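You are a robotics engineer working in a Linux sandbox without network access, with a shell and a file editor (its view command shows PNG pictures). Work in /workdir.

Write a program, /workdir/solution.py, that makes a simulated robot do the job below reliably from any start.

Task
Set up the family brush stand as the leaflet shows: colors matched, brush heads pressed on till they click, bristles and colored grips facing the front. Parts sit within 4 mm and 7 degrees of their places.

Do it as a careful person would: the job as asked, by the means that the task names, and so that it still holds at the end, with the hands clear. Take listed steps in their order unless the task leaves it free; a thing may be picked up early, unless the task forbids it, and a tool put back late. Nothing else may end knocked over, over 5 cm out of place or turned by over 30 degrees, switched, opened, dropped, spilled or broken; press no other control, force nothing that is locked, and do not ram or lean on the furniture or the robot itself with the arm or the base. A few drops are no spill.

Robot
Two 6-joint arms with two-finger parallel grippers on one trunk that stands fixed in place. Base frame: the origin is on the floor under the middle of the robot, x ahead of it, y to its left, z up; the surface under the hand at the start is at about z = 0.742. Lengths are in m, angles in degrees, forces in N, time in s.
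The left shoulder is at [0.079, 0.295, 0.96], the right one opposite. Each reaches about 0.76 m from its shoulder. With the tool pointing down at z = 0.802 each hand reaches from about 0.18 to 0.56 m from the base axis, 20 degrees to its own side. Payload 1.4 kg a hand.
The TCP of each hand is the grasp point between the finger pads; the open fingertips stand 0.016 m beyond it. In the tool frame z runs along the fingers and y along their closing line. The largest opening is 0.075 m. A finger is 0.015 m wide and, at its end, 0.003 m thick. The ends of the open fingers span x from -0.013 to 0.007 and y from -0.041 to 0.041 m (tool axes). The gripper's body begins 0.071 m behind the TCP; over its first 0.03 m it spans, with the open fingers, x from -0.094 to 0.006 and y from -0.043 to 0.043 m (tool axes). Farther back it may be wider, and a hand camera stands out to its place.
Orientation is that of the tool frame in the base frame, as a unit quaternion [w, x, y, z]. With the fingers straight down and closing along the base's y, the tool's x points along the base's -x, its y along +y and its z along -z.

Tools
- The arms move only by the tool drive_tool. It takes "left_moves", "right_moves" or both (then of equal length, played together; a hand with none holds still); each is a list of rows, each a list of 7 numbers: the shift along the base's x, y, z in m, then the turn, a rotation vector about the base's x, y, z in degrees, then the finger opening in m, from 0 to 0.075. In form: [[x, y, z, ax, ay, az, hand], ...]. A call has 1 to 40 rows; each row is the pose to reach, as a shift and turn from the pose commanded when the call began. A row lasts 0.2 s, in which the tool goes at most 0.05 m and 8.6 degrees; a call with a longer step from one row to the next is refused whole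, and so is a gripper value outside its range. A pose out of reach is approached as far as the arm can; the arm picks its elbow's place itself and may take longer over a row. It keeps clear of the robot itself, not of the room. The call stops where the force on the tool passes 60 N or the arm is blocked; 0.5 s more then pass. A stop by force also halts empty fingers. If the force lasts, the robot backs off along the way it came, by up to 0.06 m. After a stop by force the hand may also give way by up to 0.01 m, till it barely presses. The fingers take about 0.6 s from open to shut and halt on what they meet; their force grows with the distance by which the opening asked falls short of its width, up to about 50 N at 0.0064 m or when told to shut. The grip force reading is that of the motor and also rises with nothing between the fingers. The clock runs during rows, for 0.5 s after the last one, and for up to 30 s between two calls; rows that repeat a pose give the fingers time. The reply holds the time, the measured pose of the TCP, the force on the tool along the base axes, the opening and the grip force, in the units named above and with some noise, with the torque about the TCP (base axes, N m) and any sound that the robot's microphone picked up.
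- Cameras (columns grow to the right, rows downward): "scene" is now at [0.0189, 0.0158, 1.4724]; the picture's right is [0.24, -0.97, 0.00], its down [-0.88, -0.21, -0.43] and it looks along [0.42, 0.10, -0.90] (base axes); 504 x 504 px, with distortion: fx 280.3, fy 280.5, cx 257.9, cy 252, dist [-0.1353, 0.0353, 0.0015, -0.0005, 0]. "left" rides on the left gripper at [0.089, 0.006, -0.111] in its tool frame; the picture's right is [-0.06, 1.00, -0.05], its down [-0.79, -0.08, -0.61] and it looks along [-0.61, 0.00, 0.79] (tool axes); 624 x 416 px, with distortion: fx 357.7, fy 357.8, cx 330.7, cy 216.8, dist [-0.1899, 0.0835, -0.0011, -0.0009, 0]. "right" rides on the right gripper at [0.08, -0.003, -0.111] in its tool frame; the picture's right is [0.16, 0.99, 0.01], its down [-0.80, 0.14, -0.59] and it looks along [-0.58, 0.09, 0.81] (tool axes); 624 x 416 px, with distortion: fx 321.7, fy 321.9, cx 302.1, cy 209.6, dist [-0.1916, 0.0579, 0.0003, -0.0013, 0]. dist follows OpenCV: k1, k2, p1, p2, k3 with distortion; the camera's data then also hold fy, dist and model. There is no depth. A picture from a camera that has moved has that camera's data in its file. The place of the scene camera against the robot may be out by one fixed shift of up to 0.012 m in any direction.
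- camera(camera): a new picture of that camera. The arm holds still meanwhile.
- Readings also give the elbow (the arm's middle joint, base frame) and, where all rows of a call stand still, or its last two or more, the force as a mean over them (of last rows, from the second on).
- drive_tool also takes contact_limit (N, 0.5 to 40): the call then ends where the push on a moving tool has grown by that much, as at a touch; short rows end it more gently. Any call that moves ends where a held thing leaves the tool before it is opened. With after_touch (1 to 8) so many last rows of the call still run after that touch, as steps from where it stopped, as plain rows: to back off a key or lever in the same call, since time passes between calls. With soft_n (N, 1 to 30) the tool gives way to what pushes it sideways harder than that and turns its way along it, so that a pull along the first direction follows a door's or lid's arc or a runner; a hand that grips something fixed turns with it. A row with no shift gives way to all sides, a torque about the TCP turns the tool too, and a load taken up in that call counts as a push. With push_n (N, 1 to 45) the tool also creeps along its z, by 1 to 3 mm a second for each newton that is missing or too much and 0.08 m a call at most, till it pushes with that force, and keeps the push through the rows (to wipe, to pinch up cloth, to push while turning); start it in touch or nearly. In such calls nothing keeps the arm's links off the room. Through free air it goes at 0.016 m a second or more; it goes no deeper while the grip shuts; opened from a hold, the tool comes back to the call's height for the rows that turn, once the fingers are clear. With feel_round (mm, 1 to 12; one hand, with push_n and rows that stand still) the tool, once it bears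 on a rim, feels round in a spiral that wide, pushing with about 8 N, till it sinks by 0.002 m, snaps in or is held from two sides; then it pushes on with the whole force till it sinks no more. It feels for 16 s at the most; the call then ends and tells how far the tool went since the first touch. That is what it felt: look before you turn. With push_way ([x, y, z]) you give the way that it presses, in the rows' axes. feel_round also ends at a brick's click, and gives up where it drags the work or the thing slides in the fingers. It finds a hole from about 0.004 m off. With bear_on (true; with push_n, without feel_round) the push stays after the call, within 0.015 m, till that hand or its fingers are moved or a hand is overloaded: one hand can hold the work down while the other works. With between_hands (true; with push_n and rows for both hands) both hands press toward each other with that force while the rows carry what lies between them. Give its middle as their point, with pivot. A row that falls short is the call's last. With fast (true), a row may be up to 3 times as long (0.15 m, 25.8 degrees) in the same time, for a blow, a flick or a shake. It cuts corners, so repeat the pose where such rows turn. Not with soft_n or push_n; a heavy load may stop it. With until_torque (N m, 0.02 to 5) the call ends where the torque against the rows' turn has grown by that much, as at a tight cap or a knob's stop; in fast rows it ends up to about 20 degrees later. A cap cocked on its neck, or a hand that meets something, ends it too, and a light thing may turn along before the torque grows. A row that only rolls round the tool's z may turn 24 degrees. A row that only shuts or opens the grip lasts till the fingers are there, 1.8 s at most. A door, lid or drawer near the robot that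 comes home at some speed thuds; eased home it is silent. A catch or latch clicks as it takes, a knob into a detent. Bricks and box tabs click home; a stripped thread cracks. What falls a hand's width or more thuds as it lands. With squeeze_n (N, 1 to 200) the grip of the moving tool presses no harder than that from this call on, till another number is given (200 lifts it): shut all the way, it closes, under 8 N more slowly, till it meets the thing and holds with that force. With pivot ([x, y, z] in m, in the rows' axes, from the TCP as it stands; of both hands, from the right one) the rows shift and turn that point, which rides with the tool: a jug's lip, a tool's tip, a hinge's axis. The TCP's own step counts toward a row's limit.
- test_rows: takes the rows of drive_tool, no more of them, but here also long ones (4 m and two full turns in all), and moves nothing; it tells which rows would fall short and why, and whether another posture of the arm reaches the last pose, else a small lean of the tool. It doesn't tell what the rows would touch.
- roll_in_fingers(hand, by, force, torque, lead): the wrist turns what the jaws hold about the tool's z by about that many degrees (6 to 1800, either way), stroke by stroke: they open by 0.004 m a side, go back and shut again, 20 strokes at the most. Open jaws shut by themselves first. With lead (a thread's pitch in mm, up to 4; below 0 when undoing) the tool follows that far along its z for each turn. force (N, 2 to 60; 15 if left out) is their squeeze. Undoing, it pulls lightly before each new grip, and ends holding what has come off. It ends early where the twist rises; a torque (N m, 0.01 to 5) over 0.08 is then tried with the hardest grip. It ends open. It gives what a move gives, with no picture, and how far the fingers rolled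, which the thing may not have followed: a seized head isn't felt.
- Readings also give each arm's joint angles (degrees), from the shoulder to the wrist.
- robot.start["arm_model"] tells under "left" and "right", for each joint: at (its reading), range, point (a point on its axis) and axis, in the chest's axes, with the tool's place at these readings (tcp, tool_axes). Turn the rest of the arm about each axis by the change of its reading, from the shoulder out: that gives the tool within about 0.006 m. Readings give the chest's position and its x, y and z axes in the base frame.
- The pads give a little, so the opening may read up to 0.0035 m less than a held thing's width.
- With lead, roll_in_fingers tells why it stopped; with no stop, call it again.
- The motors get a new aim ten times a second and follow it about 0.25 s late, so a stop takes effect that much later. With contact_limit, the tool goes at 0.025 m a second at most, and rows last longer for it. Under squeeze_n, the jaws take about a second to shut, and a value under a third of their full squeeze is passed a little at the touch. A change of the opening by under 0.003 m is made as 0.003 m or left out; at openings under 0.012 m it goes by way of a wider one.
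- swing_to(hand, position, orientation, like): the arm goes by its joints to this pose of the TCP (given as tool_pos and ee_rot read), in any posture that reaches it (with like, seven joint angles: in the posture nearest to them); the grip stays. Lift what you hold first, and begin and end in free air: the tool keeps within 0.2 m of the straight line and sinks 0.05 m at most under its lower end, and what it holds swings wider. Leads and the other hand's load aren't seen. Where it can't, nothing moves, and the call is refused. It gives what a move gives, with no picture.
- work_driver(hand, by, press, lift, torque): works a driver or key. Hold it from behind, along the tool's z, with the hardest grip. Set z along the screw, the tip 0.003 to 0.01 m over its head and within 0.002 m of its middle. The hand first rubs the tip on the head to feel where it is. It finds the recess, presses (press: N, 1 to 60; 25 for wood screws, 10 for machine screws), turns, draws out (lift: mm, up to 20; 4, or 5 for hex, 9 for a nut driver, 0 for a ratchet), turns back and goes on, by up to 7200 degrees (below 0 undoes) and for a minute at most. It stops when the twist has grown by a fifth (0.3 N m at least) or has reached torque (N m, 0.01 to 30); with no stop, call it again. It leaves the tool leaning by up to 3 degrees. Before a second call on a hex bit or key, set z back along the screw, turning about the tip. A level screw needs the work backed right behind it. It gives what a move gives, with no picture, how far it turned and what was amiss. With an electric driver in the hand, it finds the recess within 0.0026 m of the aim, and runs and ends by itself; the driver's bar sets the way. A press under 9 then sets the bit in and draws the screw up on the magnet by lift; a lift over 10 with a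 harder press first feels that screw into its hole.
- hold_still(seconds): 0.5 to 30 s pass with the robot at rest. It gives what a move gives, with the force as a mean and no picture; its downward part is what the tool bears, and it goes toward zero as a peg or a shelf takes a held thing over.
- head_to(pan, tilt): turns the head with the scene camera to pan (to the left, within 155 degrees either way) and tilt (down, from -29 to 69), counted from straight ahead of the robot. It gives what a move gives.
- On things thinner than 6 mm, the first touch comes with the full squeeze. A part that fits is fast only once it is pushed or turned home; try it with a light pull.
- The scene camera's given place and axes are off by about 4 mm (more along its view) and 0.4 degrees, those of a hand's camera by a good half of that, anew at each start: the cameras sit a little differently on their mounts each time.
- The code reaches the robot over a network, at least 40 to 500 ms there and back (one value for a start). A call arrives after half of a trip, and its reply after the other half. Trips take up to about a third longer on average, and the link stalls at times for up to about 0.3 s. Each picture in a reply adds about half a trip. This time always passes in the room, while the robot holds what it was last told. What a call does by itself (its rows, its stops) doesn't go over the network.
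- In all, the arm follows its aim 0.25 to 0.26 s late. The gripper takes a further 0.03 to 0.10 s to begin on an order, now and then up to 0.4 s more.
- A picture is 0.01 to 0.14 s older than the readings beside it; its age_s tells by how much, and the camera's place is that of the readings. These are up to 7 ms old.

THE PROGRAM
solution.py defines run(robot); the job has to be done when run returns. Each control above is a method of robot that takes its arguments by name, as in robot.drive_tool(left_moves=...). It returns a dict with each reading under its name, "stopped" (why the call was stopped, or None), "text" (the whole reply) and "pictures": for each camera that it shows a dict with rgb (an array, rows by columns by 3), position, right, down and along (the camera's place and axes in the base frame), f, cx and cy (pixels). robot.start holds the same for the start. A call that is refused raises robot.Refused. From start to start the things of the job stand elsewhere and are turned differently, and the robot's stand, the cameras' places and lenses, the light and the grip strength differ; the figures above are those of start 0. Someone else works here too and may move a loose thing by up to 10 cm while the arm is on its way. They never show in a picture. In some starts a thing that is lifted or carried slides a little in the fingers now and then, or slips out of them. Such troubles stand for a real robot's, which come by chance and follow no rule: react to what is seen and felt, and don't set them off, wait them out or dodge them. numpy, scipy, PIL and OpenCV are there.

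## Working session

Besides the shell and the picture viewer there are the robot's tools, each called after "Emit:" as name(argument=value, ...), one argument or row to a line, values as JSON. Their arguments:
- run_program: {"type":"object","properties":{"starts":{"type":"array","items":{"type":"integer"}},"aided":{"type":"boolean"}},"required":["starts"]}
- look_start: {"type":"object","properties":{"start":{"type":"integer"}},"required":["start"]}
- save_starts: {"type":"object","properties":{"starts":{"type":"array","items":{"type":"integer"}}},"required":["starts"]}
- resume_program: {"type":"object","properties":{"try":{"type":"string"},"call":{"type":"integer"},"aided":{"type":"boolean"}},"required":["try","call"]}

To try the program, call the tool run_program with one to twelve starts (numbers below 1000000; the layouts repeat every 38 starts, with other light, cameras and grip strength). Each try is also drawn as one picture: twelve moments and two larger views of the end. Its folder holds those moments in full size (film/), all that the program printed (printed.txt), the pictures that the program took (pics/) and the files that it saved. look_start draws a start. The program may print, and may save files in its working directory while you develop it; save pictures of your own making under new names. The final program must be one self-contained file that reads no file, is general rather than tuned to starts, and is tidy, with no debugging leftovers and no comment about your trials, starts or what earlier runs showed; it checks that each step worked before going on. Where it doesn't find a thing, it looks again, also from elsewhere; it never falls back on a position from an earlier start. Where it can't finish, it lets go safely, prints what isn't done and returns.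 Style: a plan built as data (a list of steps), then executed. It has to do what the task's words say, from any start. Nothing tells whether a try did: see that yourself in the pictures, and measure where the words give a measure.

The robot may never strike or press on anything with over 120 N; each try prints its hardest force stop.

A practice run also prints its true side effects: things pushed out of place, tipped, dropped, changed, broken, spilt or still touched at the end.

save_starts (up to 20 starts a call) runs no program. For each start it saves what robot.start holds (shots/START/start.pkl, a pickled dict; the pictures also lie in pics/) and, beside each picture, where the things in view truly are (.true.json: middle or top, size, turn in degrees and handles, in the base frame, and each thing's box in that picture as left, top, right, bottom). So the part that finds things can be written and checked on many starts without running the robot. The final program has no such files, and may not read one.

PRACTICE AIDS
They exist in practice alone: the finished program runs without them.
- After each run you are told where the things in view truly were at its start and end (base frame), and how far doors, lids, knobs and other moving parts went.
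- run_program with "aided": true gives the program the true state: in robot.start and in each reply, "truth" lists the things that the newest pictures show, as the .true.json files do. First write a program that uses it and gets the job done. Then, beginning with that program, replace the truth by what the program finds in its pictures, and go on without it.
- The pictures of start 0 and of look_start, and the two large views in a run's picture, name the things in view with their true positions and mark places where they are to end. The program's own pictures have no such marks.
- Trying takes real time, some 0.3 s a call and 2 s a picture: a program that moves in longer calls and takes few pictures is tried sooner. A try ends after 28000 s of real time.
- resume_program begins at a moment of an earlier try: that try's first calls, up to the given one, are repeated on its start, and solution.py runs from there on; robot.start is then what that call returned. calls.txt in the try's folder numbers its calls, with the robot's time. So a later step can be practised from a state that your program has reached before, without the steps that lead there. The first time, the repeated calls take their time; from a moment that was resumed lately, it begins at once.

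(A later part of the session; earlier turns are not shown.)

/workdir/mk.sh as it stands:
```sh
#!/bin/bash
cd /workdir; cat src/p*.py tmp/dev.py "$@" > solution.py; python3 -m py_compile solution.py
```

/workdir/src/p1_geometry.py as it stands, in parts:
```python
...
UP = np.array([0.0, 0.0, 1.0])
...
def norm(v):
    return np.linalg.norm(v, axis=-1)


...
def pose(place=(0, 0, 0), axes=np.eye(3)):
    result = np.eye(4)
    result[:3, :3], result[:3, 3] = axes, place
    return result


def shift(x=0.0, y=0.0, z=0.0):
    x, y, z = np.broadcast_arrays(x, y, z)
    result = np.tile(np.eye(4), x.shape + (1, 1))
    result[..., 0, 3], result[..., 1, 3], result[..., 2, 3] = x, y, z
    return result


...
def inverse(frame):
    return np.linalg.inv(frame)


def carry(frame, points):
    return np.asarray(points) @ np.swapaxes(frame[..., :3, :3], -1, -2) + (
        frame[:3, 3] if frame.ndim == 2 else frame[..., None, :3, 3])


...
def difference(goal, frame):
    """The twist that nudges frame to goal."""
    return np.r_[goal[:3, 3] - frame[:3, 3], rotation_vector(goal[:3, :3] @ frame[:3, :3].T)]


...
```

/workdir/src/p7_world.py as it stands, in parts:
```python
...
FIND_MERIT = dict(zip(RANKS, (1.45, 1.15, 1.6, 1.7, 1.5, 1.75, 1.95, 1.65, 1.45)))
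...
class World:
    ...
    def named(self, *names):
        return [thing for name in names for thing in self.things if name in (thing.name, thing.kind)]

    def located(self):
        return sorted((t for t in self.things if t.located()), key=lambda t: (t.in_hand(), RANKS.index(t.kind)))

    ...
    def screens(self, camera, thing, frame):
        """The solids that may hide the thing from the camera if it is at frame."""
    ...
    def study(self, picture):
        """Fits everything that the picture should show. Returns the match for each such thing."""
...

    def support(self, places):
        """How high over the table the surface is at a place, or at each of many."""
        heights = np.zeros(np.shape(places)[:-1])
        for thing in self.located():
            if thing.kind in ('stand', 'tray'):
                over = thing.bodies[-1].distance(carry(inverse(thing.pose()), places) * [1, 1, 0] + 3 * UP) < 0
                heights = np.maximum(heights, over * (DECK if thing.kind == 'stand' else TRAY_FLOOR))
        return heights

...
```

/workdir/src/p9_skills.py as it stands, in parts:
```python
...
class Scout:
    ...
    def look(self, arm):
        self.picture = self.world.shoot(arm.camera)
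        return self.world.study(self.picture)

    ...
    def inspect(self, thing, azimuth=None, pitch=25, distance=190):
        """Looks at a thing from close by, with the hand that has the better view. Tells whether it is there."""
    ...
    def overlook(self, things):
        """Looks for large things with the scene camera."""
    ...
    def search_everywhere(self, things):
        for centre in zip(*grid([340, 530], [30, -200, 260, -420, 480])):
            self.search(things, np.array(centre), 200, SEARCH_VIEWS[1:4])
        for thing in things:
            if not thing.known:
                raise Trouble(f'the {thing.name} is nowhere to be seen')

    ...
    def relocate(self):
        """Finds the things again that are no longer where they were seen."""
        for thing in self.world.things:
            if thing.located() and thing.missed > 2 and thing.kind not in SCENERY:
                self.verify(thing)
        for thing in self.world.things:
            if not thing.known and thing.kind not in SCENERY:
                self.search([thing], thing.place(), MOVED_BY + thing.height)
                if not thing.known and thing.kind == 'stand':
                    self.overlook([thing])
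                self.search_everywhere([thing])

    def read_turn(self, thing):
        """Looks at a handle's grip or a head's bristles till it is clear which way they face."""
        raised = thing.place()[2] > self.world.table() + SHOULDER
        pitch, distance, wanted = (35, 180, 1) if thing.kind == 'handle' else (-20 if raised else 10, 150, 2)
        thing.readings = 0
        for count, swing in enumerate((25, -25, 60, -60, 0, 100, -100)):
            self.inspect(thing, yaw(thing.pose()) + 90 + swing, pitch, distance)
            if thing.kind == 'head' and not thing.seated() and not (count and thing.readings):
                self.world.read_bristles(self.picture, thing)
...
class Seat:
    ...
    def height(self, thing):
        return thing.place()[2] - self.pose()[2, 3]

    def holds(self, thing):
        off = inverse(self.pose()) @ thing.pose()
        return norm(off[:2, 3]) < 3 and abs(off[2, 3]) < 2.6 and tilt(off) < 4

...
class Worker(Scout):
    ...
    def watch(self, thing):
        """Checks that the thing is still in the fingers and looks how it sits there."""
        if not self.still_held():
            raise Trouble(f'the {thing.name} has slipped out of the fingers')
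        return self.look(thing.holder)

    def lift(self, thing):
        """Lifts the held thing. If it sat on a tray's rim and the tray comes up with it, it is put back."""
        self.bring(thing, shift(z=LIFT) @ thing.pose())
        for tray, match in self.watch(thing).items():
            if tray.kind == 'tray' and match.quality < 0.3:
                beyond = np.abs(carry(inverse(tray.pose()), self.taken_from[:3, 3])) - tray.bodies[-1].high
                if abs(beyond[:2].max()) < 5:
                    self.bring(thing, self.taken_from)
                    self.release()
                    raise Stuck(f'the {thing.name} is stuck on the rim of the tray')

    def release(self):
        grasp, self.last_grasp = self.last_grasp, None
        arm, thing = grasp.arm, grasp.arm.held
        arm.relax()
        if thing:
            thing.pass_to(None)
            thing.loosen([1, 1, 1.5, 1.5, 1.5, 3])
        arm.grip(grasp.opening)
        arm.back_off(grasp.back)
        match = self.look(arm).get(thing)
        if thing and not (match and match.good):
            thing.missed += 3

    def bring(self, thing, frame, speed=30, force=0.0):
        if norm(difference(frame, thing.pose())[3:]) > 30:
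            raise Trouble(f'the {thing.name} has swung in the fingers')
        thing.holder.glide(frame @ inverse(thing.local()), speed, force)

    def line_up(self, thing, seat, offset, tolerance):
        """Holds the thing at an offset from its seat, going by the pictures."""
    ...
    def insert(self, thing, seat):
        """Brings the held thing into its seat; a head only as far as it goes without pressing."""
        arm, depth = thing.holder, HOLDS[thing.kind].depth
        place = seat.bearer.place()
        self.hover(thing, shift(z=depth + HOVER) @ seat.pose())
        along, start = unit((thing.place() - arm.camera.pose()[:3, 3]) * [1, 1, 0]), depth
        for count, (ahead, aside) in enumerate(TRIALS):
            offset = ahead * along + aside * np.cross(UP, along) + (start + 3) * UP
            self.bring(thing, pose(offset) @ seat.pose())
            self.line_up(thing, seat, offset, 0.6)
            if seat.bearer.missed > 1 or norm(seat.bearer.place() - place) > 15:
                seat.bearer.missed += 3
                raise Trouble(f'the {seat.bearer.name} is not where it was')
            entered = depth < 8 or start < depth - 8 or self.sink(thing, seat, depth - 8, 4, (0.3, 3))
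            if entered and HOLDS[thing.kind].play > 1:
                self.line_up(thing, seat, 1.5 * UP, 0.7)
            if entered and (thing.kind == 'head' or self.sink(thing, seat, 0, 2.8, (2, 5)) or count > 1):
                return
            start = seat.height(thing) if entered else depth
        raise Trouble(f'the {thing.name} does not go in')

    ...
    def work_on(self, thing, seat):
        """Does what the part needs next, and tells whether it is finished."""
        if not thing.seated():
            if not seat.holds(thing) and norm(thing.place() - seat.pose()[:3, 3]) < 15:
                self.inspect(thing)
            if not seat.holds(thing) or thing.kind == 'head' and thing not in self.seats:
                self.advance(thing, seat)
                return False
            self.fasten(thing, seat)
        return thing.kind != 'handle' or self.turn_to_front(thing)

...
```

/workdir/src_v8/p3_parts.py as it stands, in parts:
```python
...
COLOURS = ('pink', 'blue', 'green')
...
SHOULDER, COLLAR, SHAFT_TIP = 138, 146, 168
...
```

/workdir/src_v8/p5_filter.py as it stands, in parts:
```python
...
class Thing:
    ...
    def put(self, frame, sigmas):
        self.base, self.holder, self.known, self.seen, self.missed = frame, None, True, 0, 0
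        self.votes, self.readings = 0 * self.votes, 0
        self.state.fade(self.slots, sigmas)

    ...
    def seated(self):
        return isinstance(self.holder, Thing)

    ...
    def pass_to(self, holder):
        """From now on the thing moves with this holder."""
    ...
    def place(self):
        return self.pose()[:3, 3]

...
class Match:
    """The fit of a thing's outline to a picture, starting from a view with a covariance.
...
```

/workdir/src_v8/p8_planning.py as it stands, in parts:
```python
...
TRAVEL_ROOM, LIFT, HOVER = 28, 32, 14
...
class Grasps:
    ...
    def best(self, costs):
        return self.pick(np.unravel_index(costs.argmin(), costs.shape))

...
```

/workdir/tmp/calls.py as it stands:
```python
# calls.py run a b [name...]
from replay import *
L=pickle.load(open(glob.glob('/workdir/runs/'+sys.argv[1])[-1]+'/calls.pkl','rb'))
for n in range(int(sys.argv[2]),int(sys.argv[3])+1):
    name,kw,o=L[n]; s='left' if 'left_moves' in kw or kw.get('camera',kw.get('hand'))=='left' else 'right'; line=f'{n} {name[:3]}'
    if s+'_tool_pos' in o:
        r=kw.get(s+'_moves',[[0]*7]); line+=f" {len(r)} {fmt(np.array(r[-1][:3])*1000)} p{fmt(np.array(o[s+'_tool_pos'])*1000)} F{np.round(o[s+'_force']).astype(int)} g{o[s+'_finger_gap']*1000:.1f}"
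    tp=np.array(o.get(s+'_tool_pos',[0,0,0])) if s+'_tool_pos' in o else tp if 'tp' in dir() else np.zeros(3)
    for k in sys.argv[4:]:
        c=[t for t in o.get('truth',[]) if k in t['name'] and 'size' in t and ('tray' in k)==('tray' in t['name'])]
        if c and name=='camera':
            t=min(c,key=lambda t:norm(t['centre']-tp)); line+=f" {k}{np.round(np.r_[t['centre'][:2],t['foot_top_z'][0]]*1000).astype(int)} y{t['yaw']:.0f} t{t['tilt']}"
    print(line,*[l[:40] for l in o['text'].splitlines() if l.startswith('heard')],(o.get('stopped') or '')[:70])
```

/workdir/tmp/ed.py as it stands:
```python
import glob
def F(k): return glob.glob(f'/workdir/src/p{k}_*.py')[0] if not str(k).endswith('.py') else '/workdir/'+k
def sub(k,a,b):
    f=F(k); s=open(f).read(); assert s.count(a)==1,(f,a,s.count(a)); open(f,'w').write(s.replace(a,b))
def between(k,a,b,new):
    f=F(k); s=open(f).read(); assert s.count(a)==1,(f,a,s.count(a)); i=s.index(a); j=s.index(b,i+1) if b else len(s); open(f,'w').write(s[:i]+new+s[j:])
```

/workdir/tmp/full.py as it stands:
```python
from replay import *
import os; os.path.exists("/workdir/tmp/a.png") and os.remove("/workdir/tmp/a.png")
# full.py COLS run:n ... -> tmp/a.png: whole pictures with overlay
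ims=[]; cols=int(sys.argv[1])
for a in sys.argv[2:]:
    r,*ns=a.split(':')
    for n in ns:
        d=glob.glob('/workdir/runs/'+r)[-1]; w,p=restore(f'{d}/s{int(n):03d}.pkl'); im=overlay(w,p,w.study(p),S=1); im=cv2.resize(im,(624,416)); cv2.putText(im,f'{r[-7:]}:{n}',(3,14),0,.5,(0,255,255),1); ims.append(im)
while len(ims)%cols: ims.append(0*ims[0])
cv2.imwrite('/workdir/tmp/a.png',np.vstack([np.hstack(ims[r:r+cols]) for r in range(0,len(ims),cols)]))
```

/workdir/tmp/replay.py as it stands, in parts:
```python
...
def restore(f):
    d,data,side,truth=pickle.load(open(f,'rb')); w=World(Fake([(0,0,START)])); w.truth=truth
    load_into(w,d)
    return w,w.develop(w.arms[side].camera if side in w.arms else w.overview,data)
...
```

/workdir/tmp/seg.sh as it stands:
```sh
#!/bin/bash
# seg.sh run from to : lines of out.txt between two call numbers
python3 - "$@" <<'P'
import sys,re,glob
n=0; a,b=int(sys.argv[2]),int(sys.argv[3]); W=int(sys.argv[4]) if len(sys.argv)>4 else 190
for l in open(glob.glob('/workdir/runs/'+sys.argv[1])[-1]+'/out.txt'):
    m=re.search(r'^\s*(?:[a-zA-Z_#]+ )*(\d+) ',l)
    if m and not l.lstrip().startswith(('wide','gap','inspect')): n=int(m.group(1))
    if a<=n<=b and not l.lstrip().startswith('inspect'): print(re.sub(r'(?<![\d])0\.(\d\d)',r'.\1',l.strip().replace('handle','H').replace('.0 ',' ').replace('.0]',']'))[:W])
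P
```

```bash
cd /workdir; tmp/seg.sh '050_*t45' 176 200 200; echo ...; tmp/seg.sh '050_*t45' 300 400 220
```

```text
178 l pinkH(292,.86,1.33,3) [-0.8 1.8 8.1 -0.1]
DONE 178 309s pink H est[-0.8 -0.4 0 0 -0 -1.3] true[-0.4 -0.3 0 -1] tilt 0,0
grasp 178 blue H left pitch 35 z 103 q [-15 30.6 100.2 56.9 55.4 -103.6] doubt 1.3
wide saucer 1.29,1->1.69 [-0.9 0.8 -0.2 0.3 0.2 0]
181 l blueH(236,.67,1.25,2) [-0.9 2.9 8.1 -22.3]
183 l blueH(267,.67,1.22,1) [-0.9 2.9 8.1 -2.4]
TROUBLE 183 the blue H may have turned ['work_on', 'advance', 'grasp', 'grasp', 'reach', 'reach', 'confirm']
187 l blueH(213,.82,1.37,1) [-0.9 2.8 8 -1.2]
grasp 187 blue H left pitch 35 z 103 q [-15.1 23 112 38.5 55.1 -78.3] doubt 0.7
189 l blueH(232,.81,1.06,1) [-0.9 2.8 8 -1.2]
191 l blueH(269,.87,1.13,1) [-0.9 2.7 8.1 -1.2]
193 l blueH(286,.87,1.00,2) [-0.9 2.8 8 -1.3]
196 l blueH(233,.81,1.10,2) [-0.9 1.7 7.2 -2]
gap 27.2 in hand [0.4 0.1 -0.3 0.2 0.7 0.1]
198 l blueH(260,.82,1.09,0) [-0.8 2 7.4 -1.9]
insert 198 blue H ending 0,0
200 l stand(127,.77,1.43,1) blueH(261,.79,.95,0) [-0.8 2.3 8.4 -2.2] [-0.3 1.7 8 0.3] est[-5.6 -0.3 43.9 0.1 1 -0.5] true[-3.7 -0.7 43 2] tilt 1,0
...
307 l pinkH(151,.76,1.26,5) pinkring(58,.53,1.18,0) [-1.4 2.3 8.4 0] [-0.4 1.2 8.4 -0.3] est[0 0.1 10.9 0.6 0 -1.2] true[1 -1 11 -9] tilt 1,0
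309 l pinkH(169,.80,1.28,7) pinkring(60,.67,1.28,0) [-1.3 2.1 7.6 0] [-1.4 2.4 7.9 -0.3] est[0.1 0.6 0.1 0 0 0.1] true[0 1 1 -8] tilt 0,1
313 l pinkH(131,.84,1.29,1) pinkring(72,.74,1.31,1) [-0.7 1.6 8.6 0] [-0.5 1.4 8.4 -0.5] est[-0.2 0.1 0.1 -0.7 -1.1 0] true[0 0 0 -8] tilt 0,0
DONE 313 525s pink ring est[-0.1 0 -0 0 0.2 150.2] true[0 0 0 142] tilt 0,0
grasp 313 blue ring left pitch 40 z 16 q [59.5 52.1 89.7 -0.4 101.9 16.6] doubt 9.2
315 l bluering(61,.84,1.29,11) [-0.2 0.4 8 0]
317 l bluering(68,.94,1.33,7) [-0.1 0.5 8 0]
319 l bluering(96,.85,.69,1) [-0.1 0.4 8 0]
327 l bluering(47,.66,.78,0) [0.3 1 6.8 0]
gap 17.9 in hand [-0.3 -0.1 1.4 -0.9 0 -0.9]
329 l bluering(65,.58,1.23,1) [-0.3 1.2 7.2 0]
insert 329 blue ring ending 105,0
331 l blueH(105,.79,.76,0) bluering(66,.73,1.07,2) [-1 2.2 8.2 0] [-0.4 2.2 8.2 -0.2] est[0.4 1.1 62.9 0.4 0.3 0.4] true[1 1 63 88] tilt 1,0
333 l blueH(140,.79,.72,1) bluering(66,.65,1.07,1) [-1 2.3 8.1 0] [-0.4 2.2 8.2 -0.2] est[0.4 0.1 33.8 0.3 0.1 0.4] true[1 0 34 88] tilt 1,0
335 l blueH(148,.74,.71,0) bluering(66,.71,1.02,1) [-0.8 2.8 7.9 0] [-0.4 2.2 8.3 -0.2] est[-1.3 0.6 21 0.4 0.6 0.5] true[-1 0 21 87] tilt 1,0
wide blue ring 1.08,4->1.47 [-0.3 -0.6 -2.5 4.6 3.8 -1.6]
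337 l blueH(172,.75,.90,3) bluering(40,.60,.87,4) [-2.9 3.3 6.4 0] [-0.4 2.2 7.8 -0.2] est[-2.5 1.5 -0.9 7.2 13.2 3.8] true[1 0 1 92] tilt 2,0
341 l blueH(133,.80,.82,1) bluering(71,.55,.81,2) [-1.8 2.5 7.9 0] [-0.3 2.2 8.3 -0.7] est[-2.3 0.8 -0.4 6.7 11.2 3] true[0 0 0 91] tilt 0,0
344 l bluering(65,.45,1.16,2) [-0.9 1.9 7.5 0]
grasp 344 blue ring left pitch 40 z 16 q [30.2 40.4 67.4 45.6 96.8 10.2] doubt 3.7
347 l bluering(67,.49,1.06,0) [-0.9 2 7.5 0]
349 l bluering(76,.46,.91,2) [-1 2 7.4 0]
351 l bluering(84,.51,.77,0) [-1 2 7.3 0]
wide blue ring .92,1->1.53 [0.2 1.6 -0.7 -12.2 -2.5 1.3]
355 l bluering(62,.74,.79,20) [0.4 2.3 6.9 0]
gap 19 in hand [0.7 0.3 -0.5 -9.5 6.5 4.2]
357 l blueH!(151,.35,.54,10) bluering(64,.72,.75,1) [0.5 1.8 7.3 0]
insert 357 blue ring ending 98,0
359 l blueH!(140,.33,.49,10) pinkring!(60,.43,.61,1) bluering(64,.72,.79,0) [-0 1.6 7.9 0] [1.6 1.3 -51.7 5.3] est[-1.7 0.4 59.5 0.3 0.2 -0.3] true[0 0 0 98.5] tilt 0,0
361 l blueH!(170,.44,.49,10) bluering(64,.77,.75,0) [0 2 7.5 0] [3.6 0.3 -20.2 5.3] est[-2.6 0.8 27.6 0.6 0.9 -0.4] true[1 -1 0 98.5] tilt 1,1
370 l blueH!(155,.30,.47,1) bluering(63,.76,.82,0) [-0 2.1 7.8 0] [0.6 1.3 -24.7 5.3] est[-0.6 -0.1 32.4 0.1 -0.2 -0.9] true[0 -1 0 98.5] tilt 0,0
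TROUBLE 370 the blue H is not where it was ['work_on', 'advance', 'insert', 'insert']
stand_on 371 blue ring [500 -35 738.1]
## 372 heard: thud
## stopped 372 stopped in row 17 (left hand): the held thing left the tool; the commanded pose is now the measured one
377 l blueH!(134,.11,.32,0) bluering!(76,.16,.04,4) [-27.5 41.5 29.4 0] [55.6 117.2 102.3 93.3] est[-11.1 -85.6 -134 1 -0.1 8] true[72 -10 -133 -96.5] tilt 90,90
380 l stand(285,.88,1.10,1) blueH!(131,.12,.19,0) [-0.6 2.3 8 0.2]
382 l blueH!(120,.11,.13,0) [55.6 117.2 102.3 93.3]
384 l blueH!(226,.17,.24,9) [55.6 117.2 102.3 93.3]
386 l blueH!(215,.27,.46,24) [55.6 117.3 102.3 93.3]
388 l  [55.5 117.3 102.3 93.3]
found 388 blue H 1.79 [374 -54 743.5] [3.2 -4.4 -0.3 -38.1]
390 l blueH(138,.83,1.22,3) [-0.6 1.7 7.1 -20.2]
392 l blueH(90,.72,.77,0) [-0.4 1.8 7 -23.6]
395 r blueH(228,.78,1.18,14) [-0.4 2.2 7 -43.4]
found 395 blue ring 2.61 [522.3 -68.3 747.3] [0.4 2.3 6.1 0]
397 r blueH(227,.90,1.28,1) [-0.4 2.2 6.8 -43.4]
399 r blueH(202,.97,1.56,10) [-0.3 2.3 6.8 -43.5]
```

```bash
cd /workdir; tmp/seg.sh '050_*t45' 474 525 200; python3 tmp/zoom.py 6 240 050_start45:335:bluering 050_start45:337:bluering 050_start45:341:bluering 050_start45:344:bluering 050_start45:355:bluering 050_start45:496:bluering
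```

```text
475 l blueH(219,.68,.84,1) [-0 3.7 7.5 -2]
gap 26.9 in hand [0.9 0.2 -0 0.7 0.3 -0.5]
477 l blueH(150,.67,.60,0) [0.3 3.2 7.5 -1.3]
479 l blueH(118,.71,1.08,0) [0.6 3.2 7.4 -1.1]
483 l blueH(122,.71,1.03,1) [0.8 3.7 7.4 -0.9]
485 l blueH(117,.70,.96,0) [0.1 3.8 7.4 -2]
489 l blueH(141,.84,.93,0) [0.9 3.6 7.4 -1.3]
492 l blueH(305,.65,1.10,4) [0.2 3.5 7.8 -0.3]
DONE 492 865s blue H est[-0.3 -0.5 0.1 0 -0.1 1.8] true[-0.7 -0.7 0 2] tilt 0,0
494 l bluering!(33,.00,-.02,0) [16.4 -121.3 -148 0]
grasp 494 blue ring right pitch 90 z 7 q [19.1 72.6 42.1 57.2 76.5 30.2] doubt 7.4
498 r bluering!(36,.06,.01,1) [16.3 -121.4 -148 0]
TROUBLE 498 the blue ring is not where it was ['work_on', 'advance', 'grasp', 'grasp', 'reach', 'reach', 'confirm']
501 r bluering!(30,.03,.01,1) [16.3 -121.4 -148 0]
503 r bluering!(24,.21,.02,1) [16.3 -121.3 -148 0]
505 r bluering!(35,.26,.20,9) [16.3 -121.4 -148 0]
507 r  [16.3 -121.4 -148 0]
509 r  [16.4 -121.4 -148 0]
511 r  [16.4 -121.4 -148.1 0]
513 r  [16.4 -121.4 -148.1 0]
515 r  [16.4 -121.4 -148.1 0]
517 r  [16.4 -121.3 -148 0]
520 l  [16.4 -121.3 -148 0]
522 l  [16.4 -121.3 -148 0]
524 l  [16.4 -121.3 -148 0]Traceback (most recent call last):
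  File "/workdir/tmp/zoom.py", line 6, in <module>
    r,n,name,*m=a.split(':'); d=glob.glob('/workdir/runs/'+r+'*')[-1]; w,p=restore(f'{d}/s{int(n):03d}.pkl'); ms=w.study(p)
                                                                           ~~~~~~~^^^^^^^^^^^^^^^^^^^^^^^^^^
  File "/workdir/tmp/replay.py", line 20, in restore
    d,data,side,truth=pickle.load(open(f,'rb')); w=World(Fake([(0,0,START)])); w.truth=truth
                                  ~~~~^^^^^^^^
FileNotFoundError: [Errno 2] No such file or directory: '/workdir/runs/050_start45/s496.pkl'
```

```bash
cd /workdir; python3 tmp/zoom.py 6 240 050_start45:335:bluering 050_start45:337:bluering 050_start45:341:bluering 050_start45:344:bluering 050_start45:355:bluering 050_start45:357:bluering && echo ok; grep -n "found\|stand_on\|grasp\|twist" runs/050_start45/out.txt | awk -F' ' '$3>390' | cut -c1-150 | head -20
```

```text
ok
110:TROUBLE 183 the blue handle may have turned ['work_on', 'advance', 'grasp', 'grasp', 'reach', 'reach', 'confirm']
211:   found 395 blue ring 2.61 [522.3 -68.3 747.3] [0.4 2.3 6.1 0.0]
219: grasp 407 blue handle right pitch 90 z 94 q [27.0 64.2 58.0 55.6 87.2 32.6] doubt 0.3
237: twist 461 blue handle 51.1
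238: grasp 461 blue handle left pitch 25 z 103 q [28.0 44.8 71.1 39.1 86.3 -5.8] doubt 2.6
254: grasp 494 blue ring right pitch 90 z 7 q [19.1 72.6 42.1 57.2 76.5 30.2] doubt 7.4
256:TROUBLE 498 the blue ring is not where it was ['work_on', 'advance', 'grasp', 'grasp', 'reach', 'reach', 'confirm']
```

View /workdir/tmp/a.png

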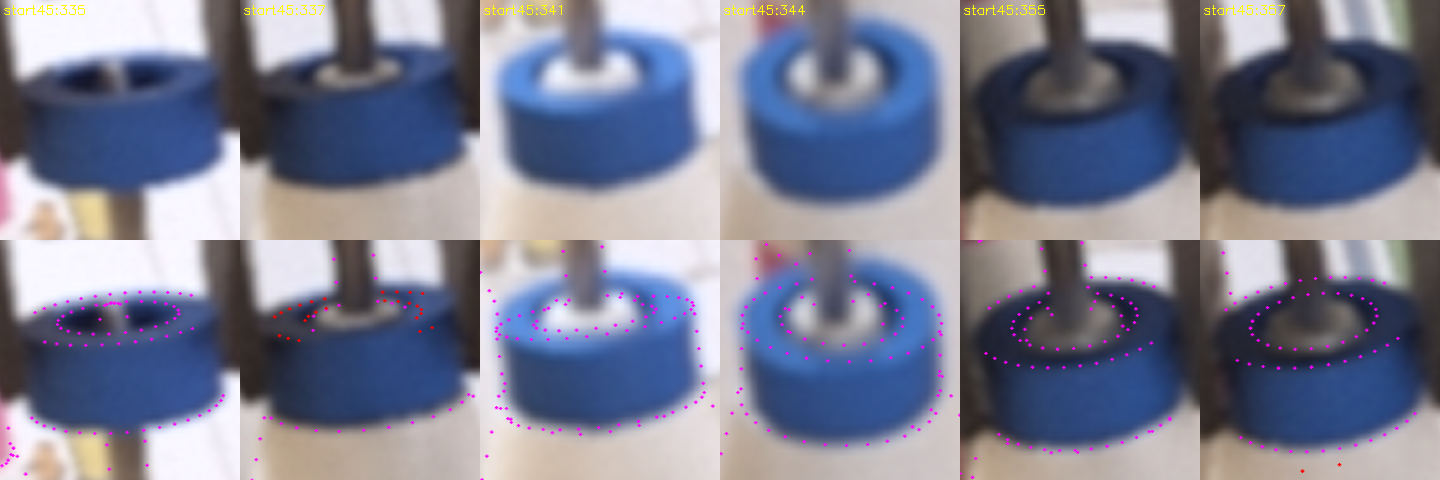

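```bash
cd /workdir; for s in 40 47 38; do awk '/insert [0-9]* cup/,/DONE.*cup/' runs/050_start$s/out.txt | sed 's/^ *//; s/.*cup(\([^)]*\))/\1/' | cut -c1-170 | tail -5; grep "DONE.*\(cup\|saucer\)" runs/050_start$s/out.txt; done; sed -n '/^class Thing/,/^class Camera/p' src/p5_filter.py
```

```text
168,0.86,1.28,2 [-4.4 -4.9 6.8 0.0] [-4.3 -5.2 6.7 0.0] est[-1.5 1.1 2.1 -0.3 0.8 0.2] true[-1.0 1.0 1.3 -70.5] tilt 1,0
175,0.86,1.20,1 [-3.9 -4.4 6.9 0.0] [-4.5 -4.2 6.8 0.0] est[0.2 0.4 2.6 -0.5 0.6 0.4] true[0.0 1.0 2.3 -70.5] tilt 1,0
163,0.87,1.22,0 [-3.9 -5.3 7.1 0.0] [-4.6 -4.1 6.8 0.0] est[-0.4 1.7 -0.2 -0.1 0.2 0.2] true[-1.0 3.0 -0.7 -70.5] tilt 1,0
180,0.86,1.39,3 saucer(130,0.69,0.89,2) [-5.3 -4.8 7.0 0.0] [-4.7 -4.2 6.9 0.0] est[-1.4 2.4 0.1 -0.0 -0.3 -0.0] true[-1.0 3.0 0.3 -70.5] tilt 0,0
DONE 135 261s cup est[-1.1 2.2 -0.0 0.1 -0.1 -97.5] true[-1.0 3.0 0.3 -168.0] tilt 0,0
DONE 96 194s saucer est[0.6 0.6 0.1 -0.0 -0.0 -52.0] true[1.0 0.5 0.0 -157.0] tilt 0,0
DONE 135 261s cup est[-1.1 2.2 -0.0 0.1 -0.1 -97.5] true[-1.0 3.0 0.3 -168.0] tilt 0,0
DONE 652 1286s saucer est[-0.4 0.9 0.9 -0.0 0.2 -49.9] true[0.0 0.5 0.0 -158.0] tilt 0,0
DONE 654 1292s cup est[-1.3 2.5 -0.3 -0.7 0.3 -92.9] true[-1.0 3.0 0.3 -168.0] tilt 0,0
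177,0.76,1.13,0 [-2.6 2.9 -0.9 0.0] [-2.9 2.7 -0.4 0.0] est[-1.8 1.4 0.1 0.3 0.1 -0.1] true[-2.0 1.0 0.3 -4.0] tilt 1,0
196,0.76,1.30,2 saucer(100,0.78,1.18,1) [-3.8 3.3 -0.2 0.0] [-3.0 2.6 -0.4 0.0] est[-2.6 1.6 0.2 -0.1 -0.4 -0.3] true[-2.0 1.0 0.3 -4.0] tilt 0,0
inspect cup doubt 4.0
179,0.74,1.24,10 [-2.9 3.4 -1.0 0.0] 
DONE 143 259s cup est[-2.0 1.5 -0.0 -0.1 0.2 -120.1] true[-2.0 1.0 0.3 -124.0] tilt 0,0
DONE 91 176s saucer est[-0.2 0.3 0.1 0.0 -0.0 -90.2] true[-0.7 1.3 0.0 -179.0] tilt 0,0
DONE 143 259s cup est[-2.0 1.5 -0.0 -0.1 0.2 -120.1] true[-2.0 1.0 0.3 -124.0] tilt 0,0
DONE 629 1241s saucer est[-0.6 0.4 0.9 -0.2 0.1 -74.1] true[-0.7 1.3 0.0 180.0] tilt 0,0
DONE 632 1252s cup est[-2.5 0.3 -0.6 -1.3 -0.4 -116.3] true[-2.0 1.0 0.3 -124.0] tilt 0,0
153,0.88,1.03,1 [-8.1 -0.1 5.4 0.0] [-6.3 -0.4 5.2 0.0] est[-2.4 2.0 0.7 -0.4 0.9 1.2] true[0.0 2.0 0.3 -160.0] tilt 1,0
165,0.84,0.99,0 [-8.0 0.5 5.3 0.0] [-7.4 -0.3 5.2 0.0] est[0.1 0.2 1.5 -0.7 0.4 1.2] true[1.0 0.0 1.3 -160.0] tilt 1,0
158,0.84,1.03,6 [-8.2 -0.4 5.7 0.0] [-7.5 -0.3 5.3 0.0] est[1.2 1.9 -0.1 -0.1 -0.0 0.3] true[2.0 2.0 -0.7 -160.0] tilt 0,0
174,0.76,1.12,1 saucer(50,0.64,0.89,3) [-8.3 -0.2 4.1 0.0] [-7.5 -0.1 5.3 0.0] est[0.9 2.3 -1.2 0.5 0.5 0.4] true[2.0 2.0 0.3 -160.0] tilt 0,0
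DONE 126 288s cup est[0.6 2.4 -0.1 -0.0 0.1 -89.7] true[2.0 2.0 0.3 110.0] tilt 0,0
DONE 83 202s saucer est[0.0 -0.4 0.1 -0.0 0.0 44.1] true[0.4 -0.1 0.0 -11.0] tilt 0,0
DONE 126 288s cup est[0.6 2.4 -0.1 -0.0 0.1 -89.7] true[2.0 2.0 0.3 110.0] tilt 0,0
DONE 637 1519s saucer est[-0.9 -0.2 0.9 0.2 0.1 46.6] true[0.4 -0.1 0.0 -11.0] tilt 0,0
DONE 639 1522s cup est[1.4 1.5 -0.7 -0.3 -0.4 -81.3] true[2.0 2.0 0.3 110.0] tilt 0,0
class Thing:
    """A thing of the job. Its pose is kept against its holder: a hand, another thing, or none."""

    def __init__(self, state, kind, colour=None):
        self.state, self.kind, self.colour = state, kind, colour
        self.name, self.slots = ' '.join(filter(None, (colour, kind))), state.add(np.zeros(6))
        self.set_shape(shape(kind, colour))
        self.base, self.holder, self.known, self.seen, self.missed = None, None, False, 0, 0
        self.votes, self.readings, self.failures = np.zeros(len(ROUND)), 0, []

    def set_shape(self, solids):
        self.solids, self.bodies = solids, [solid for solid in solids if isinstance(solid, Solid)]
        corners = np.vstack([carry(solid.at, [solid.low, solid.high]) for solid in self.bodies])
        self.radius, self.height = np.abs(corners[:, :2]).max(), corners[:, 2].max()

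    def put(self, frame, sigmas):
        self.base, self.holder, self.known, self.seen, self.missed = frame, None, True, 0, 0
        self.votes, self.readings = 0 * self.votes, 0
        self.state.fade(self.slots, sigmas)

    def in_hand(self):
        return isinstance(self.holder, Arm)

    def seated(self):
        return isinstance(self.holder, Thing)

    def located(self):
        return self.known and (not self.seated() or self.holder.located())

    def pass_to(self, holder):
        """From now on the thing moves with this holder."""
        frame, rows = self.pose(), self.rows()
        if holder:
            origin = holder.pose()
            rows = both(origin).T @ (rows - lever(frame[:3, 3] - origin[:3, 3]) @ holder.rows())
            frame = inverse(origin) @ frame
        self.state.recast(self.slots, rows)
        if self.in_hand():
            self.holder.held = None
        self.base, self.holder = frame, holder
        if self.in_hand():
            holder.held = self

    def local(self):
        return nudge(self.base, self.state.x[self.slots])

    def pose(self):
        return self.holder.pose() @ self.local() if self.holder else self.local()

    def rows(self):
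        """How the pose changes with the filter's state."""
        if not self.holder:
            return self.state.pick(self.slots)
        tool = self.holder.pose()
        return (self.state.pick(self.slots, both(tool))
                + lever(tool[:3, :3] @ self.local()[:3, 3]) @ self.holder.rows())

    def place(self):
        return self.pose()[:3, 3]

    def middle(self):
        return carry(self.pose(), self.height / 2 * UP)

    def turn_row(self):
        return self.pose()[:3, 2] @ self.rows()[None, 3:]

    def doubt(self):
        """How uncertain the thing's turn about its own axis is."""
        return np.sqrt(self.state.covariance(self.turn_row())[0, 0])

    def loosen(self, sigmas):
        """Allows for a move of that size along and about its holder's axes."""
        self.state.loosen(self.slots, sigmas)

    def let_slide(self, sigmas, drop, swing):
        """Swings the thing between the pads, and allows for a slip of that size and for a drop straight down."""
        moves, down = lever(self.local()[:3, 3] - PADS), self.holder.pose()[2, :3] * [1, 0, 1]
        spread = np.c_[moves * sigmas, np.r_[drop * down, 0, 0, 0]]
        self.state.P[np.ix_(self.slots, self.slots)] += spread @ spread.T
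        self.base = nudge(self.base, swing * moves[:, 4])

    def face(self, angle, sigma):
        """Turns the thing's frame about its axis, and forgets what was known of its turn."""
        self.base = self.base @ turn(2, angle)
        axis = np.r_[0, 0, 0, 100 * self.local()[:3, 2]]
        self.state.P[np.ix_(self.slots, self.slots)] += np.outer(axis, axis)
        self.state.tell(self.turn_row(), [0], [sigma])


class Camera:
```

```bash
cd /workdir/tmp; cat > e.py <<'E'
from ed import *
between('9',"    def lift(","    def release",'''    def lift(self, thing):
        """Lifts the held thing. If it sat on a handle or a tray's rim and that comes up too, it is put back."""
        self.bring(thing, shift(z=LIFT) @ thing.pose())
        for other, match in self.watch(thing).items():
            origin = carry(inverse(other.pose()), self.taken_from[:3, 3])[:2]
            on_rim = other.kind == 'tray' and abs(max(np.abs(origin) - other.bodies[-1].high[:2])) < 5
            if match.quality < 0.4 and (on_rim or other.kind == 'handle' and other.seated() and norm(origin) < 6):
                self.bring(thing, self.taken_from)
                self.release()
                raise (Stuck if on_rim else Trouble)(f'the {thing.name} is stuck on the {other.name}')

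''')
sub('9',"""                self.line_up(thing, seat, 1.5 * UP, 0.7)
""","""                self.line_up(thing, seat, 0.5 * UP, 0.7)
                if seat.height(thing) < 1.8:
                    return
""")
sub('9',"""                    self.overlook([thing])
                self.search_everywhere([thing])
""","""                    self.overlook([thing])
                if not thing.known and thing.kind == 'ring':
                    self.look_on_handle(thing)
                self.search_everywhere([thing])

    def look_on_handle(self, ring):
        \"\"\"Looks whether a ring sits on its handle, wherever it was thought to be.\"\"\"
        handle = self.world.named(f'{ring.colour} handle')[0]
        if handle.located() and self.inspect(handle):
            self.world.suppose(self.picture, ring, handle, shift(z=SHOULDER))
""")
sub('9',"""            if not seat.holds(thing) and norm(thing.place() - seat.pose()[:3, 3]) < 15:
                self.inspect(thing)
""","""            for look in [self.inspect] + [self.look_on_handle] * (thing.kind == 'ring'):
                if not seat.holds(thing) and norm(thing.place() - seat.pose()[:3, 3]) < 15:
                    look(thing)
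""")
sub('7',"""    def support(self""","""    def suppose(self, picture, thing, bearer, offset):
        \"\"\"Takes the thing to be at that offset from the bearer, if this fits the picture best.\"\"\"
        frame, least = bearer.pose() @ offset, FIND_MERIT[thing.kind] - 0.45
        match = Match(picture, thing.solids, inverse(picture.camera.pose()) @ frame, 0.4 * np.eye(6),
                      self.screens(picture.camera, thing, frame), least)
        if match.good and not (thing.known and self.match(picture, thing).merit > match.merit + 0.1):
            thing.put(offset, [0.4] * 6)
            thing.holder = bearer
            thing.pass_to(None)

    def support(self""")
E
python3 e.py; cd ..; ./mk.sh; cd tmp; cat > h1.py <<'E'
from replay import *
for n in (298,341,344,347,349,460,492):
    try: w,p=restore(f'/workdir/runs/050_start45/s{n}.pkl')
    except Exception: continue
    ms=w.study(p)
    for c in COLOURS:
        r,h=w.named(c+' ring')[0],w.named(c+' handle')[0]; off=lambda:difference(r.pose(),h.pose()@shift(z=SHOULDER))[:3]
        a=off(); b=r.base; w.suppose(p,r,h,shift(z=SHOULDER)); print(n,c,r.base is not b,end='; ')
    print()
E
python3 h1.py; cd ..;  tmp/seg.sh '050_*t43' 560 625 170
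```

```text
298 pink False; 298 blue False; 298 green False; 
341 pink True; 341 blue True; 341 green False; 
344 pink True; 344 blue True; 344 green False; 
347 pink True; 347 blue True; 347 green False; 
349 pink True; 349 blue True; 349 green False; 
492 pink True; 492 blue True; 492 green False; 
563 r head(122,.80,1.45,5) [6.3 2 2.9 -57.6]
566 r head(113,.71,1.11,1) [6.2 1.5 3.9 -57.8]
grasp 566 head right pitch 50 z 21 q [37.2 56.5 89.5 41.2 51.7 81.2] doubt 5.4
569 r head(130,.79,1.31,4) [6.1 1.8 3.3 -135.1]
571 r head(148,.53,1.26,2) [6 1.9 3.2 -134.7]
573 r head(153,.44,1.03,1) [6.1 1.9 3.2 -135.2]
TROUBLE 579 the fingers do not get to the head ['work_on', 'advance', 'grasp', 'grasp', 'reach', 'reach']
583 r head(127,.65,1.33,2) [5.9 1.8 3.2 -135.3]
586 r head(109,.72,1.09,11) [6.1 1.7 3.4 -134]
grasp 586 head right pitch 50 z 21 q [37.3 57.9 86.7 45.1 51.8 81.4] doubt 5.4
589 r head(134,.65,1.29,5) [5.8 1.9 3.3 40.5]
591 r head(160,.65,1.25,2) [5.9 1.8 3.3 40.1]
593 r head(166,.46,1.02,2) [5.8 1.7 3.3 39.8]
TROUBLE 599 the fingers do not get to the head ['work_on', 'advance', 'grasp', 'grasp', 'reach', 'reach']
603 r head(141,.74,1.26,0) [5.7 1.7 3.2 39.7]
606 r head(108,.77,1.14,1) [5.7 1.7 3.3 39.6]
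grasp 606 head right pitch 55 z 28 q [37.5 53.6 92.1 39.1 56.2 82.3] doubt 5.4
609 r head(127,.72,1.38,1) [5.8 1.7 3.3 16.2]
611 r head(145,.70,1.30,1) [5.8 1.6 3.3 16.7]
613 r head(159,.55,.99,2) [5.9 1.5 3.3 16.9]
621 r head(85,.66,1.03,4) [6.4 1.8 3.9 13.9]
gap 13.1 in hand [0.2 1.9 0.1 0.7 0.1 1.1]
623 r head(82,.67,1.08,2) [6.2 1.9 4 12.2]
stand_on 623 head [275 295 748.8]
```

```bash
cd /workdir; tmp/seg.sh '050_*t43' 535 562 170 | grep -v "^inspect"; grep -n "^ grasp\|stand_on\|twist\|DONE\|TROUBLE" runs/050_start43/out.txt | cut -d: -f2 | cut -c1-60 | awk '$2>500' | tr '\n' '|' | sed 's/ q \[[^|]*//g; s/ est[^|]*//g'; python3 tmp/zoom.py 6 240 050_start43:563:head 050_start43:566:head 050_start43:573:head 050_start43:586:head 050_start43:593:head 050_start43:606:head && echo ok
```

```text
536 r head(145,.75,1.47,4) [9 2.8 4.3 -61.6]
538 r head(161,.72,1.28,3) [9 2.6 4.3 -61.6]
543 r head(135,.65,1.36,13) [9.2 2.3 4.8 -59.5]
gap 13 in hand [-0 0.5 -0 1 1.1 -1.6]
545 r head(135,.68,1.14,2) [10.1 2.2 5 -59.2]
stand_on 545 head [279 66 751.8]
547 r head(135,.66,1.28,1) [7.8 1.7 5.4 -58.6]
549 r head(135,.67,1.32,0) [7.8 2.3 5.1 -58.8]
557 r head(133,.64,1.27,2) [7.1 1.9 3.8 -58.7]
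559 r head(134,.66,1.22,0) [7.2 1.7 3.3 -58.5]
 grasp 531 head right pitch 90 z 8| stand_on 545 head [279.0 66.0 751.8]| grasp 566 head right pitch 50 z 21|TROUBLE 579 the fingers do not get to the head ['work_on', '| grasp 586 head right pitch 50 z 21|TROUBLE 599 the fingers do not get to the head ['work_on', '| grasp 606 head right pitch 55 z 28| stand_on 623 head [275.0 295.0 748.8]| grasp 647 head right pitch 45 z 21| grasp 696 pink handle right pitch 60 z 68| twist 753 pink handle 7.1| grasp 753 pink handle right pitch 60 z 68|DONE 793 1514s pink handle|DONE 793 1514s head| twist 801 head -66.0| grasp 801 head right pitch 0 z 29| grasp 846 head right pitch 90 z 8| stand_on 859 head [230.0 136.8 751.6]| grasp 878 head left pitch 55 z 28| stand_on 896 head [305.0 -140.0 748.6]| grasp 914 head right pitch 35 z 21|DONE 964 1869s head|DONE 974 1895s pink handle| twist 982 blue handle 4.3| grasp 982 blue handle right pitch 80 z 97|TROUBLE 986 the blue handle is not where it was ['work_on', | twist 998 blue handle 4.3| grasp 998 blue handle right pitch 80 z 97|DONE 1053 2063s blue handle|DONE 1061 2083s green handle|DONE 1063 2090s head|DONE 1065 2093s head|DONE 1067 2096s head|DONE 1069 2100s pink ring|DONE 1071 2104s blue ring|DONE 1073 2108s green ring|DONE 1075 2112s floss|DONE 1077 2115s saucer|DONE 1079 2117s cup|ok
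```

View /workdir/tmp/a.png

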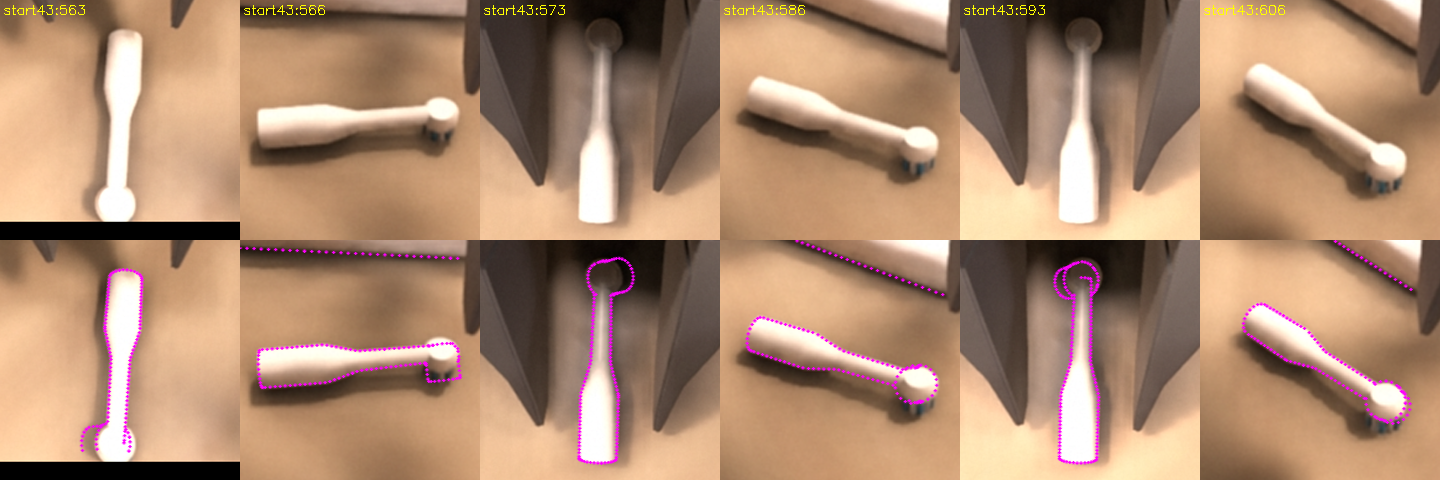

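```bash
cd /workdir; tmp/seg.sh '050_*t43' 636 700 200 | grep -v "^inspect"; python3 tmp/calls.py '050_*t43' 572 579 | cut -c1-150
```

```text
639 r head(123,.65,.75,4) [3.9 5.9 1.8 9.3]
643 l head!(101,.80,1.17,31) [4 5.9 1.8 9.4]
645 l head(112,.94,1.54,3) [3.2 1.9 2.5 -0.2]
647 l head(114,.90,1.01,2) [3.2 2 2.5 1]
grasp 647 head right pitch 45 z 21 q [71 64.2 63 9.9 95.9 9.5] doubt 0.9
650 r head(122,.86,.96,6) [3 2.1 2.6 1]
652 r head(143,.84,.79,8) [3.1 2 2.5 1]
654 r head(159,.86,.43,0) [3.1 2 2.5 1]
658 r head(59,.80,.45,2) [2.8 0.7 1.9 1]
gap 13.1 in hand [0 -0 -0.1 -0.2 -0.1 -0.3]
660 r head(71,.77,.85,10) [2.6 0.7 3.1 1]
insert 660 head ending 0,0
662 r blueH(43,.67,1.06,4) pinkring!(51,.18,.09,0) head!(131,.08,.28,1) head(77,.70,.68,1) [4.7 1.4 3.8 0.3] [7.1 2.7 3.3 8.6] est[-2.7 -0.9 53.8 0.2 0.2 -0] true[-0.2 0.1 53 8] tilt 2,0
664 r blueH(73,.71,.74,6) pinkring!(54,.02,-.02,0) head!(144,.08,.31,2) head!(69,.41,.70,4) [5.1 1.7 3.5 0.4] [7.1 2.7 3.3 8.6] est[-1.4 0.3 23.5 0 0.4 0.1] true[0.8 1.1 23 8] tilt 2,0
666 r blueH(82,.74,.84,1) pinkring!(54,.07,-.04,4) head!(145,.13,.35,1) head(69,.57,.71,5) [5.2 1.4 3.6 0.4] [7 2.7 3.3 8.6] est[0.1 0.1 24.6 0.3 -0.3 0.1] true[1.8 1.1 24 8] tilt 1,0
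668 r blueH(71,.58,.63,8) pinkring!(57,.18,.10,1) head!(145,.13,.28,1) head(71,.55,.71,4) [3.3 1 4.2 0.5] [6.1 1.9 2.8 8.6] est[-0.5 -0.2 16.2 0.6 -0.8 0.2] true[1.8 0.1 15 8] tilt 1,1
671 r blueH(75,.61,.56,1) pinkring!(59,.02,.06,0) head!(149,.11,.28,0) head!(58,.26,.69,1) [3.6 1.2 3.7 0.5] [6.2 3 2.8 8.6] est[-0.7 -0.4 6.6 0.2 -0.3 0.2] true[1.8 1.1 6 8] tilt 2,1
673 r blueH!(74,.58,.45,8) pinkring!(59,.05,.05,0) head!(147,.14,.29,0) head(58,.50,.59,1) [4 -0.1 3.9 0.4] [6.4 2 2.8 8.6] est[-0.4 -0.5 5.9 0.3 -0.4 0.1] true[1.8 1.1 5 8] tilt 2,1
## 674 heard: snap
675 r blueH!(73,.59,.51,1) pinkring!(57,.09,.05,1) head!(145,.16,.32,0) head(58,.71,.93,3) [4.2 0.4 3.9 0.2] [6.5 2 2.8 8.6] est[-0.6 -0.3 0.9 0.1 0.1 -0.1] true[1.8 1.1 0 8] tilt 2,1
679 r blueH(59,.68,.70,1) pinkring!(48,.10,-.06,2) head!(89,.12,.33,1) head(111,.83,.67,3) [6.7 2.9 2.1 0.5] [7.4 2.9 3.3 8.6] est[0.2 0.5 -0.9 0.2 -0.1 0.2] true[0.8 0.1 0 8] tilt 1,0
682 r stand(376,.66,1.28,2) pinkH!(112,.35,.49,8) [5.8 3.1 2.9 0.3]
684 r pinkH!(141,.36,.48,4) pinkring!(48,.23,.34,6) head!(81,.37,.40,11) head!(68,.35,.80,3) [-4 -7.2 1.9 3.4]
686 r pinkH(145,.56,.83,10) head!(100,.37,.54,2) [4.6 1.4 4.2 3.2]
688 r head(109,.71,.68,6) [4.5 1.7 4 0.1]
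690 r stand(362,.76,1.34,0) [5.8 3.1 2.9 0.3]
692 r pinkH(152,.57,.87,2) [5.6 3.7 2.8 -0.5]
694 r pinkring(48,.71,1.33,6) head!(131,.44,.67,14) [5.7 4.9 2.9 0]
696 r pinkH(129,.60,.85,2) [7.2 3.9 1.8 -4.4]
grasp 696 pink H right pitch 60 z 68 q [24.7 44.8 85.2 19.5 48.7 -35.7] doubt 2.7
699 r pinkH(260,.72,.69,11) [6.1 3.5 2.5 -0.3]
572 dri 7 [-7.1 6.7 -11.6] p[295.9 46.3 763.1] F[ 4 -4  6] g40.2 
573 cam 
574 dri 4 [5.9 3.7 8.4] p[296.0 47.3 763.2] F[ 2 -2  3] g40.2 
575 dri 4 [0.4 -0.0 0.1] p[296.2 47.4 763.2] F[ 1 -2  2] g40.2 
576 dri 4 [-0.0 -0.0 0.0] p[296.1 47.5 763.2] F[ 2 -2  3] g40.2 
577 dri 4 [0.0 0.0 -0.0] p[296.1 47.5 763.2] F[ 2 -1  2] g40.2 
578 dri 4 [-0.0 -0.0 0.0] p[296.1 47.6 763.2] F[ 2 -3  3] g40.2 
579 dri 4 [-0.0 -0.0 0.0] p[296.1 47.5 763.2] F[ 3 -2  3] g40.2 
```

```bash
cd /workdir; grep -n "^ grasp\|stand_on\|twist\|DONE\|TROUBLE\|found\|##" runs/050_start43/out.txt | cut -d: -f2 | cut -c1-70 | awk '$2>400 && $2<535' | tr '\n' '|' | sed 's/ q \[[^|]*//g; s/ est[^|]*//g'; echo; tmp/seg.sh '050_*t43' 498 531 200 | grep -v "^inspect"; python3 tmp/full.py 2 050_start43:664 050_start43:684 && echo ok
```

```text
 twist 404 head -54.0| grasp 404 head left pitch 30 z 21| grasp 435 head right pitch 30 z 21|   ## 474 heard|DONE 486 852s head| twist 496 head 84.0| grasp 496 head right pitch 0 z 29|   found 525 head 2.13 [447.9 -212.4 752.8] [10.4 3.4 2.4 175.7]| grasp 531 head right pitch 90 z 8|
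499 r head(83,.78,1.10,2) [7.8 2.9 2.2 -0.8]
501 r head(114,.87,1.27,4) [7.7 2.8 2.3 -0.7]
503 r head(142,.84,1.11,3) [7.7 2.8 2.4 -0.6]
506 r head(51,.43,.66,6) [5.7 2.3 2.7 0.4]
gap 13 in hand [-0.2 2 0.7 -1.6 0.2 0.3]
wide head .82,4->1.33 [-0.2 1.5 -1.9 -8.2 -2.1 0.7]
508 r head(64,.53,.80,16) [5.2 -2.3 1.2 -0.4]
510 r head!(63,.41,.93,5) [9.5 -1.7 1.2 1.3]
512 r head(63,.51,.90,6) [9.4 -1.5 1.6 -0]
516 r head!(54,.06,-.01,14) [-18.2 39.5 32 -18.9]
519 r head!(113,.15,-.03,1) [-17.7 40 33.1 -18.9]
521 r head!(75,.25,.11,13) [-17.7 39.9 33.1 -18.9]
523 r head!(122,.20,.07,10) [-17.7 40 33.1 -18.9]
525 r  [-17.7 39.9 33.1 -18.9]
found 525 head 2.13 [447.9 -212.4 752.8] [10.4 3.4 2.4 175.7]
527 r head(58,.57,1.24,1) [8.8 3.1 4.6 175.4]
529 r head(46,.63,1.43,3) [9.4 3.5 4 175.9]
wide stand 1.68,1->1.97 [0.6 0.4 1.2 -0 0.6 0]
531 r head(80,.54,.99,1) [9.5 3.7 3.9 176.4]
grasp 531 head right pitch 90 z 8 q [18.9 41.9 99.2 43.7 93.6 -102.5] doubt 5.4
wide pink H 1.45,1->1.76 [2.4 -2.1 -3.8 0.3 0.9 -1.1]
ok
```

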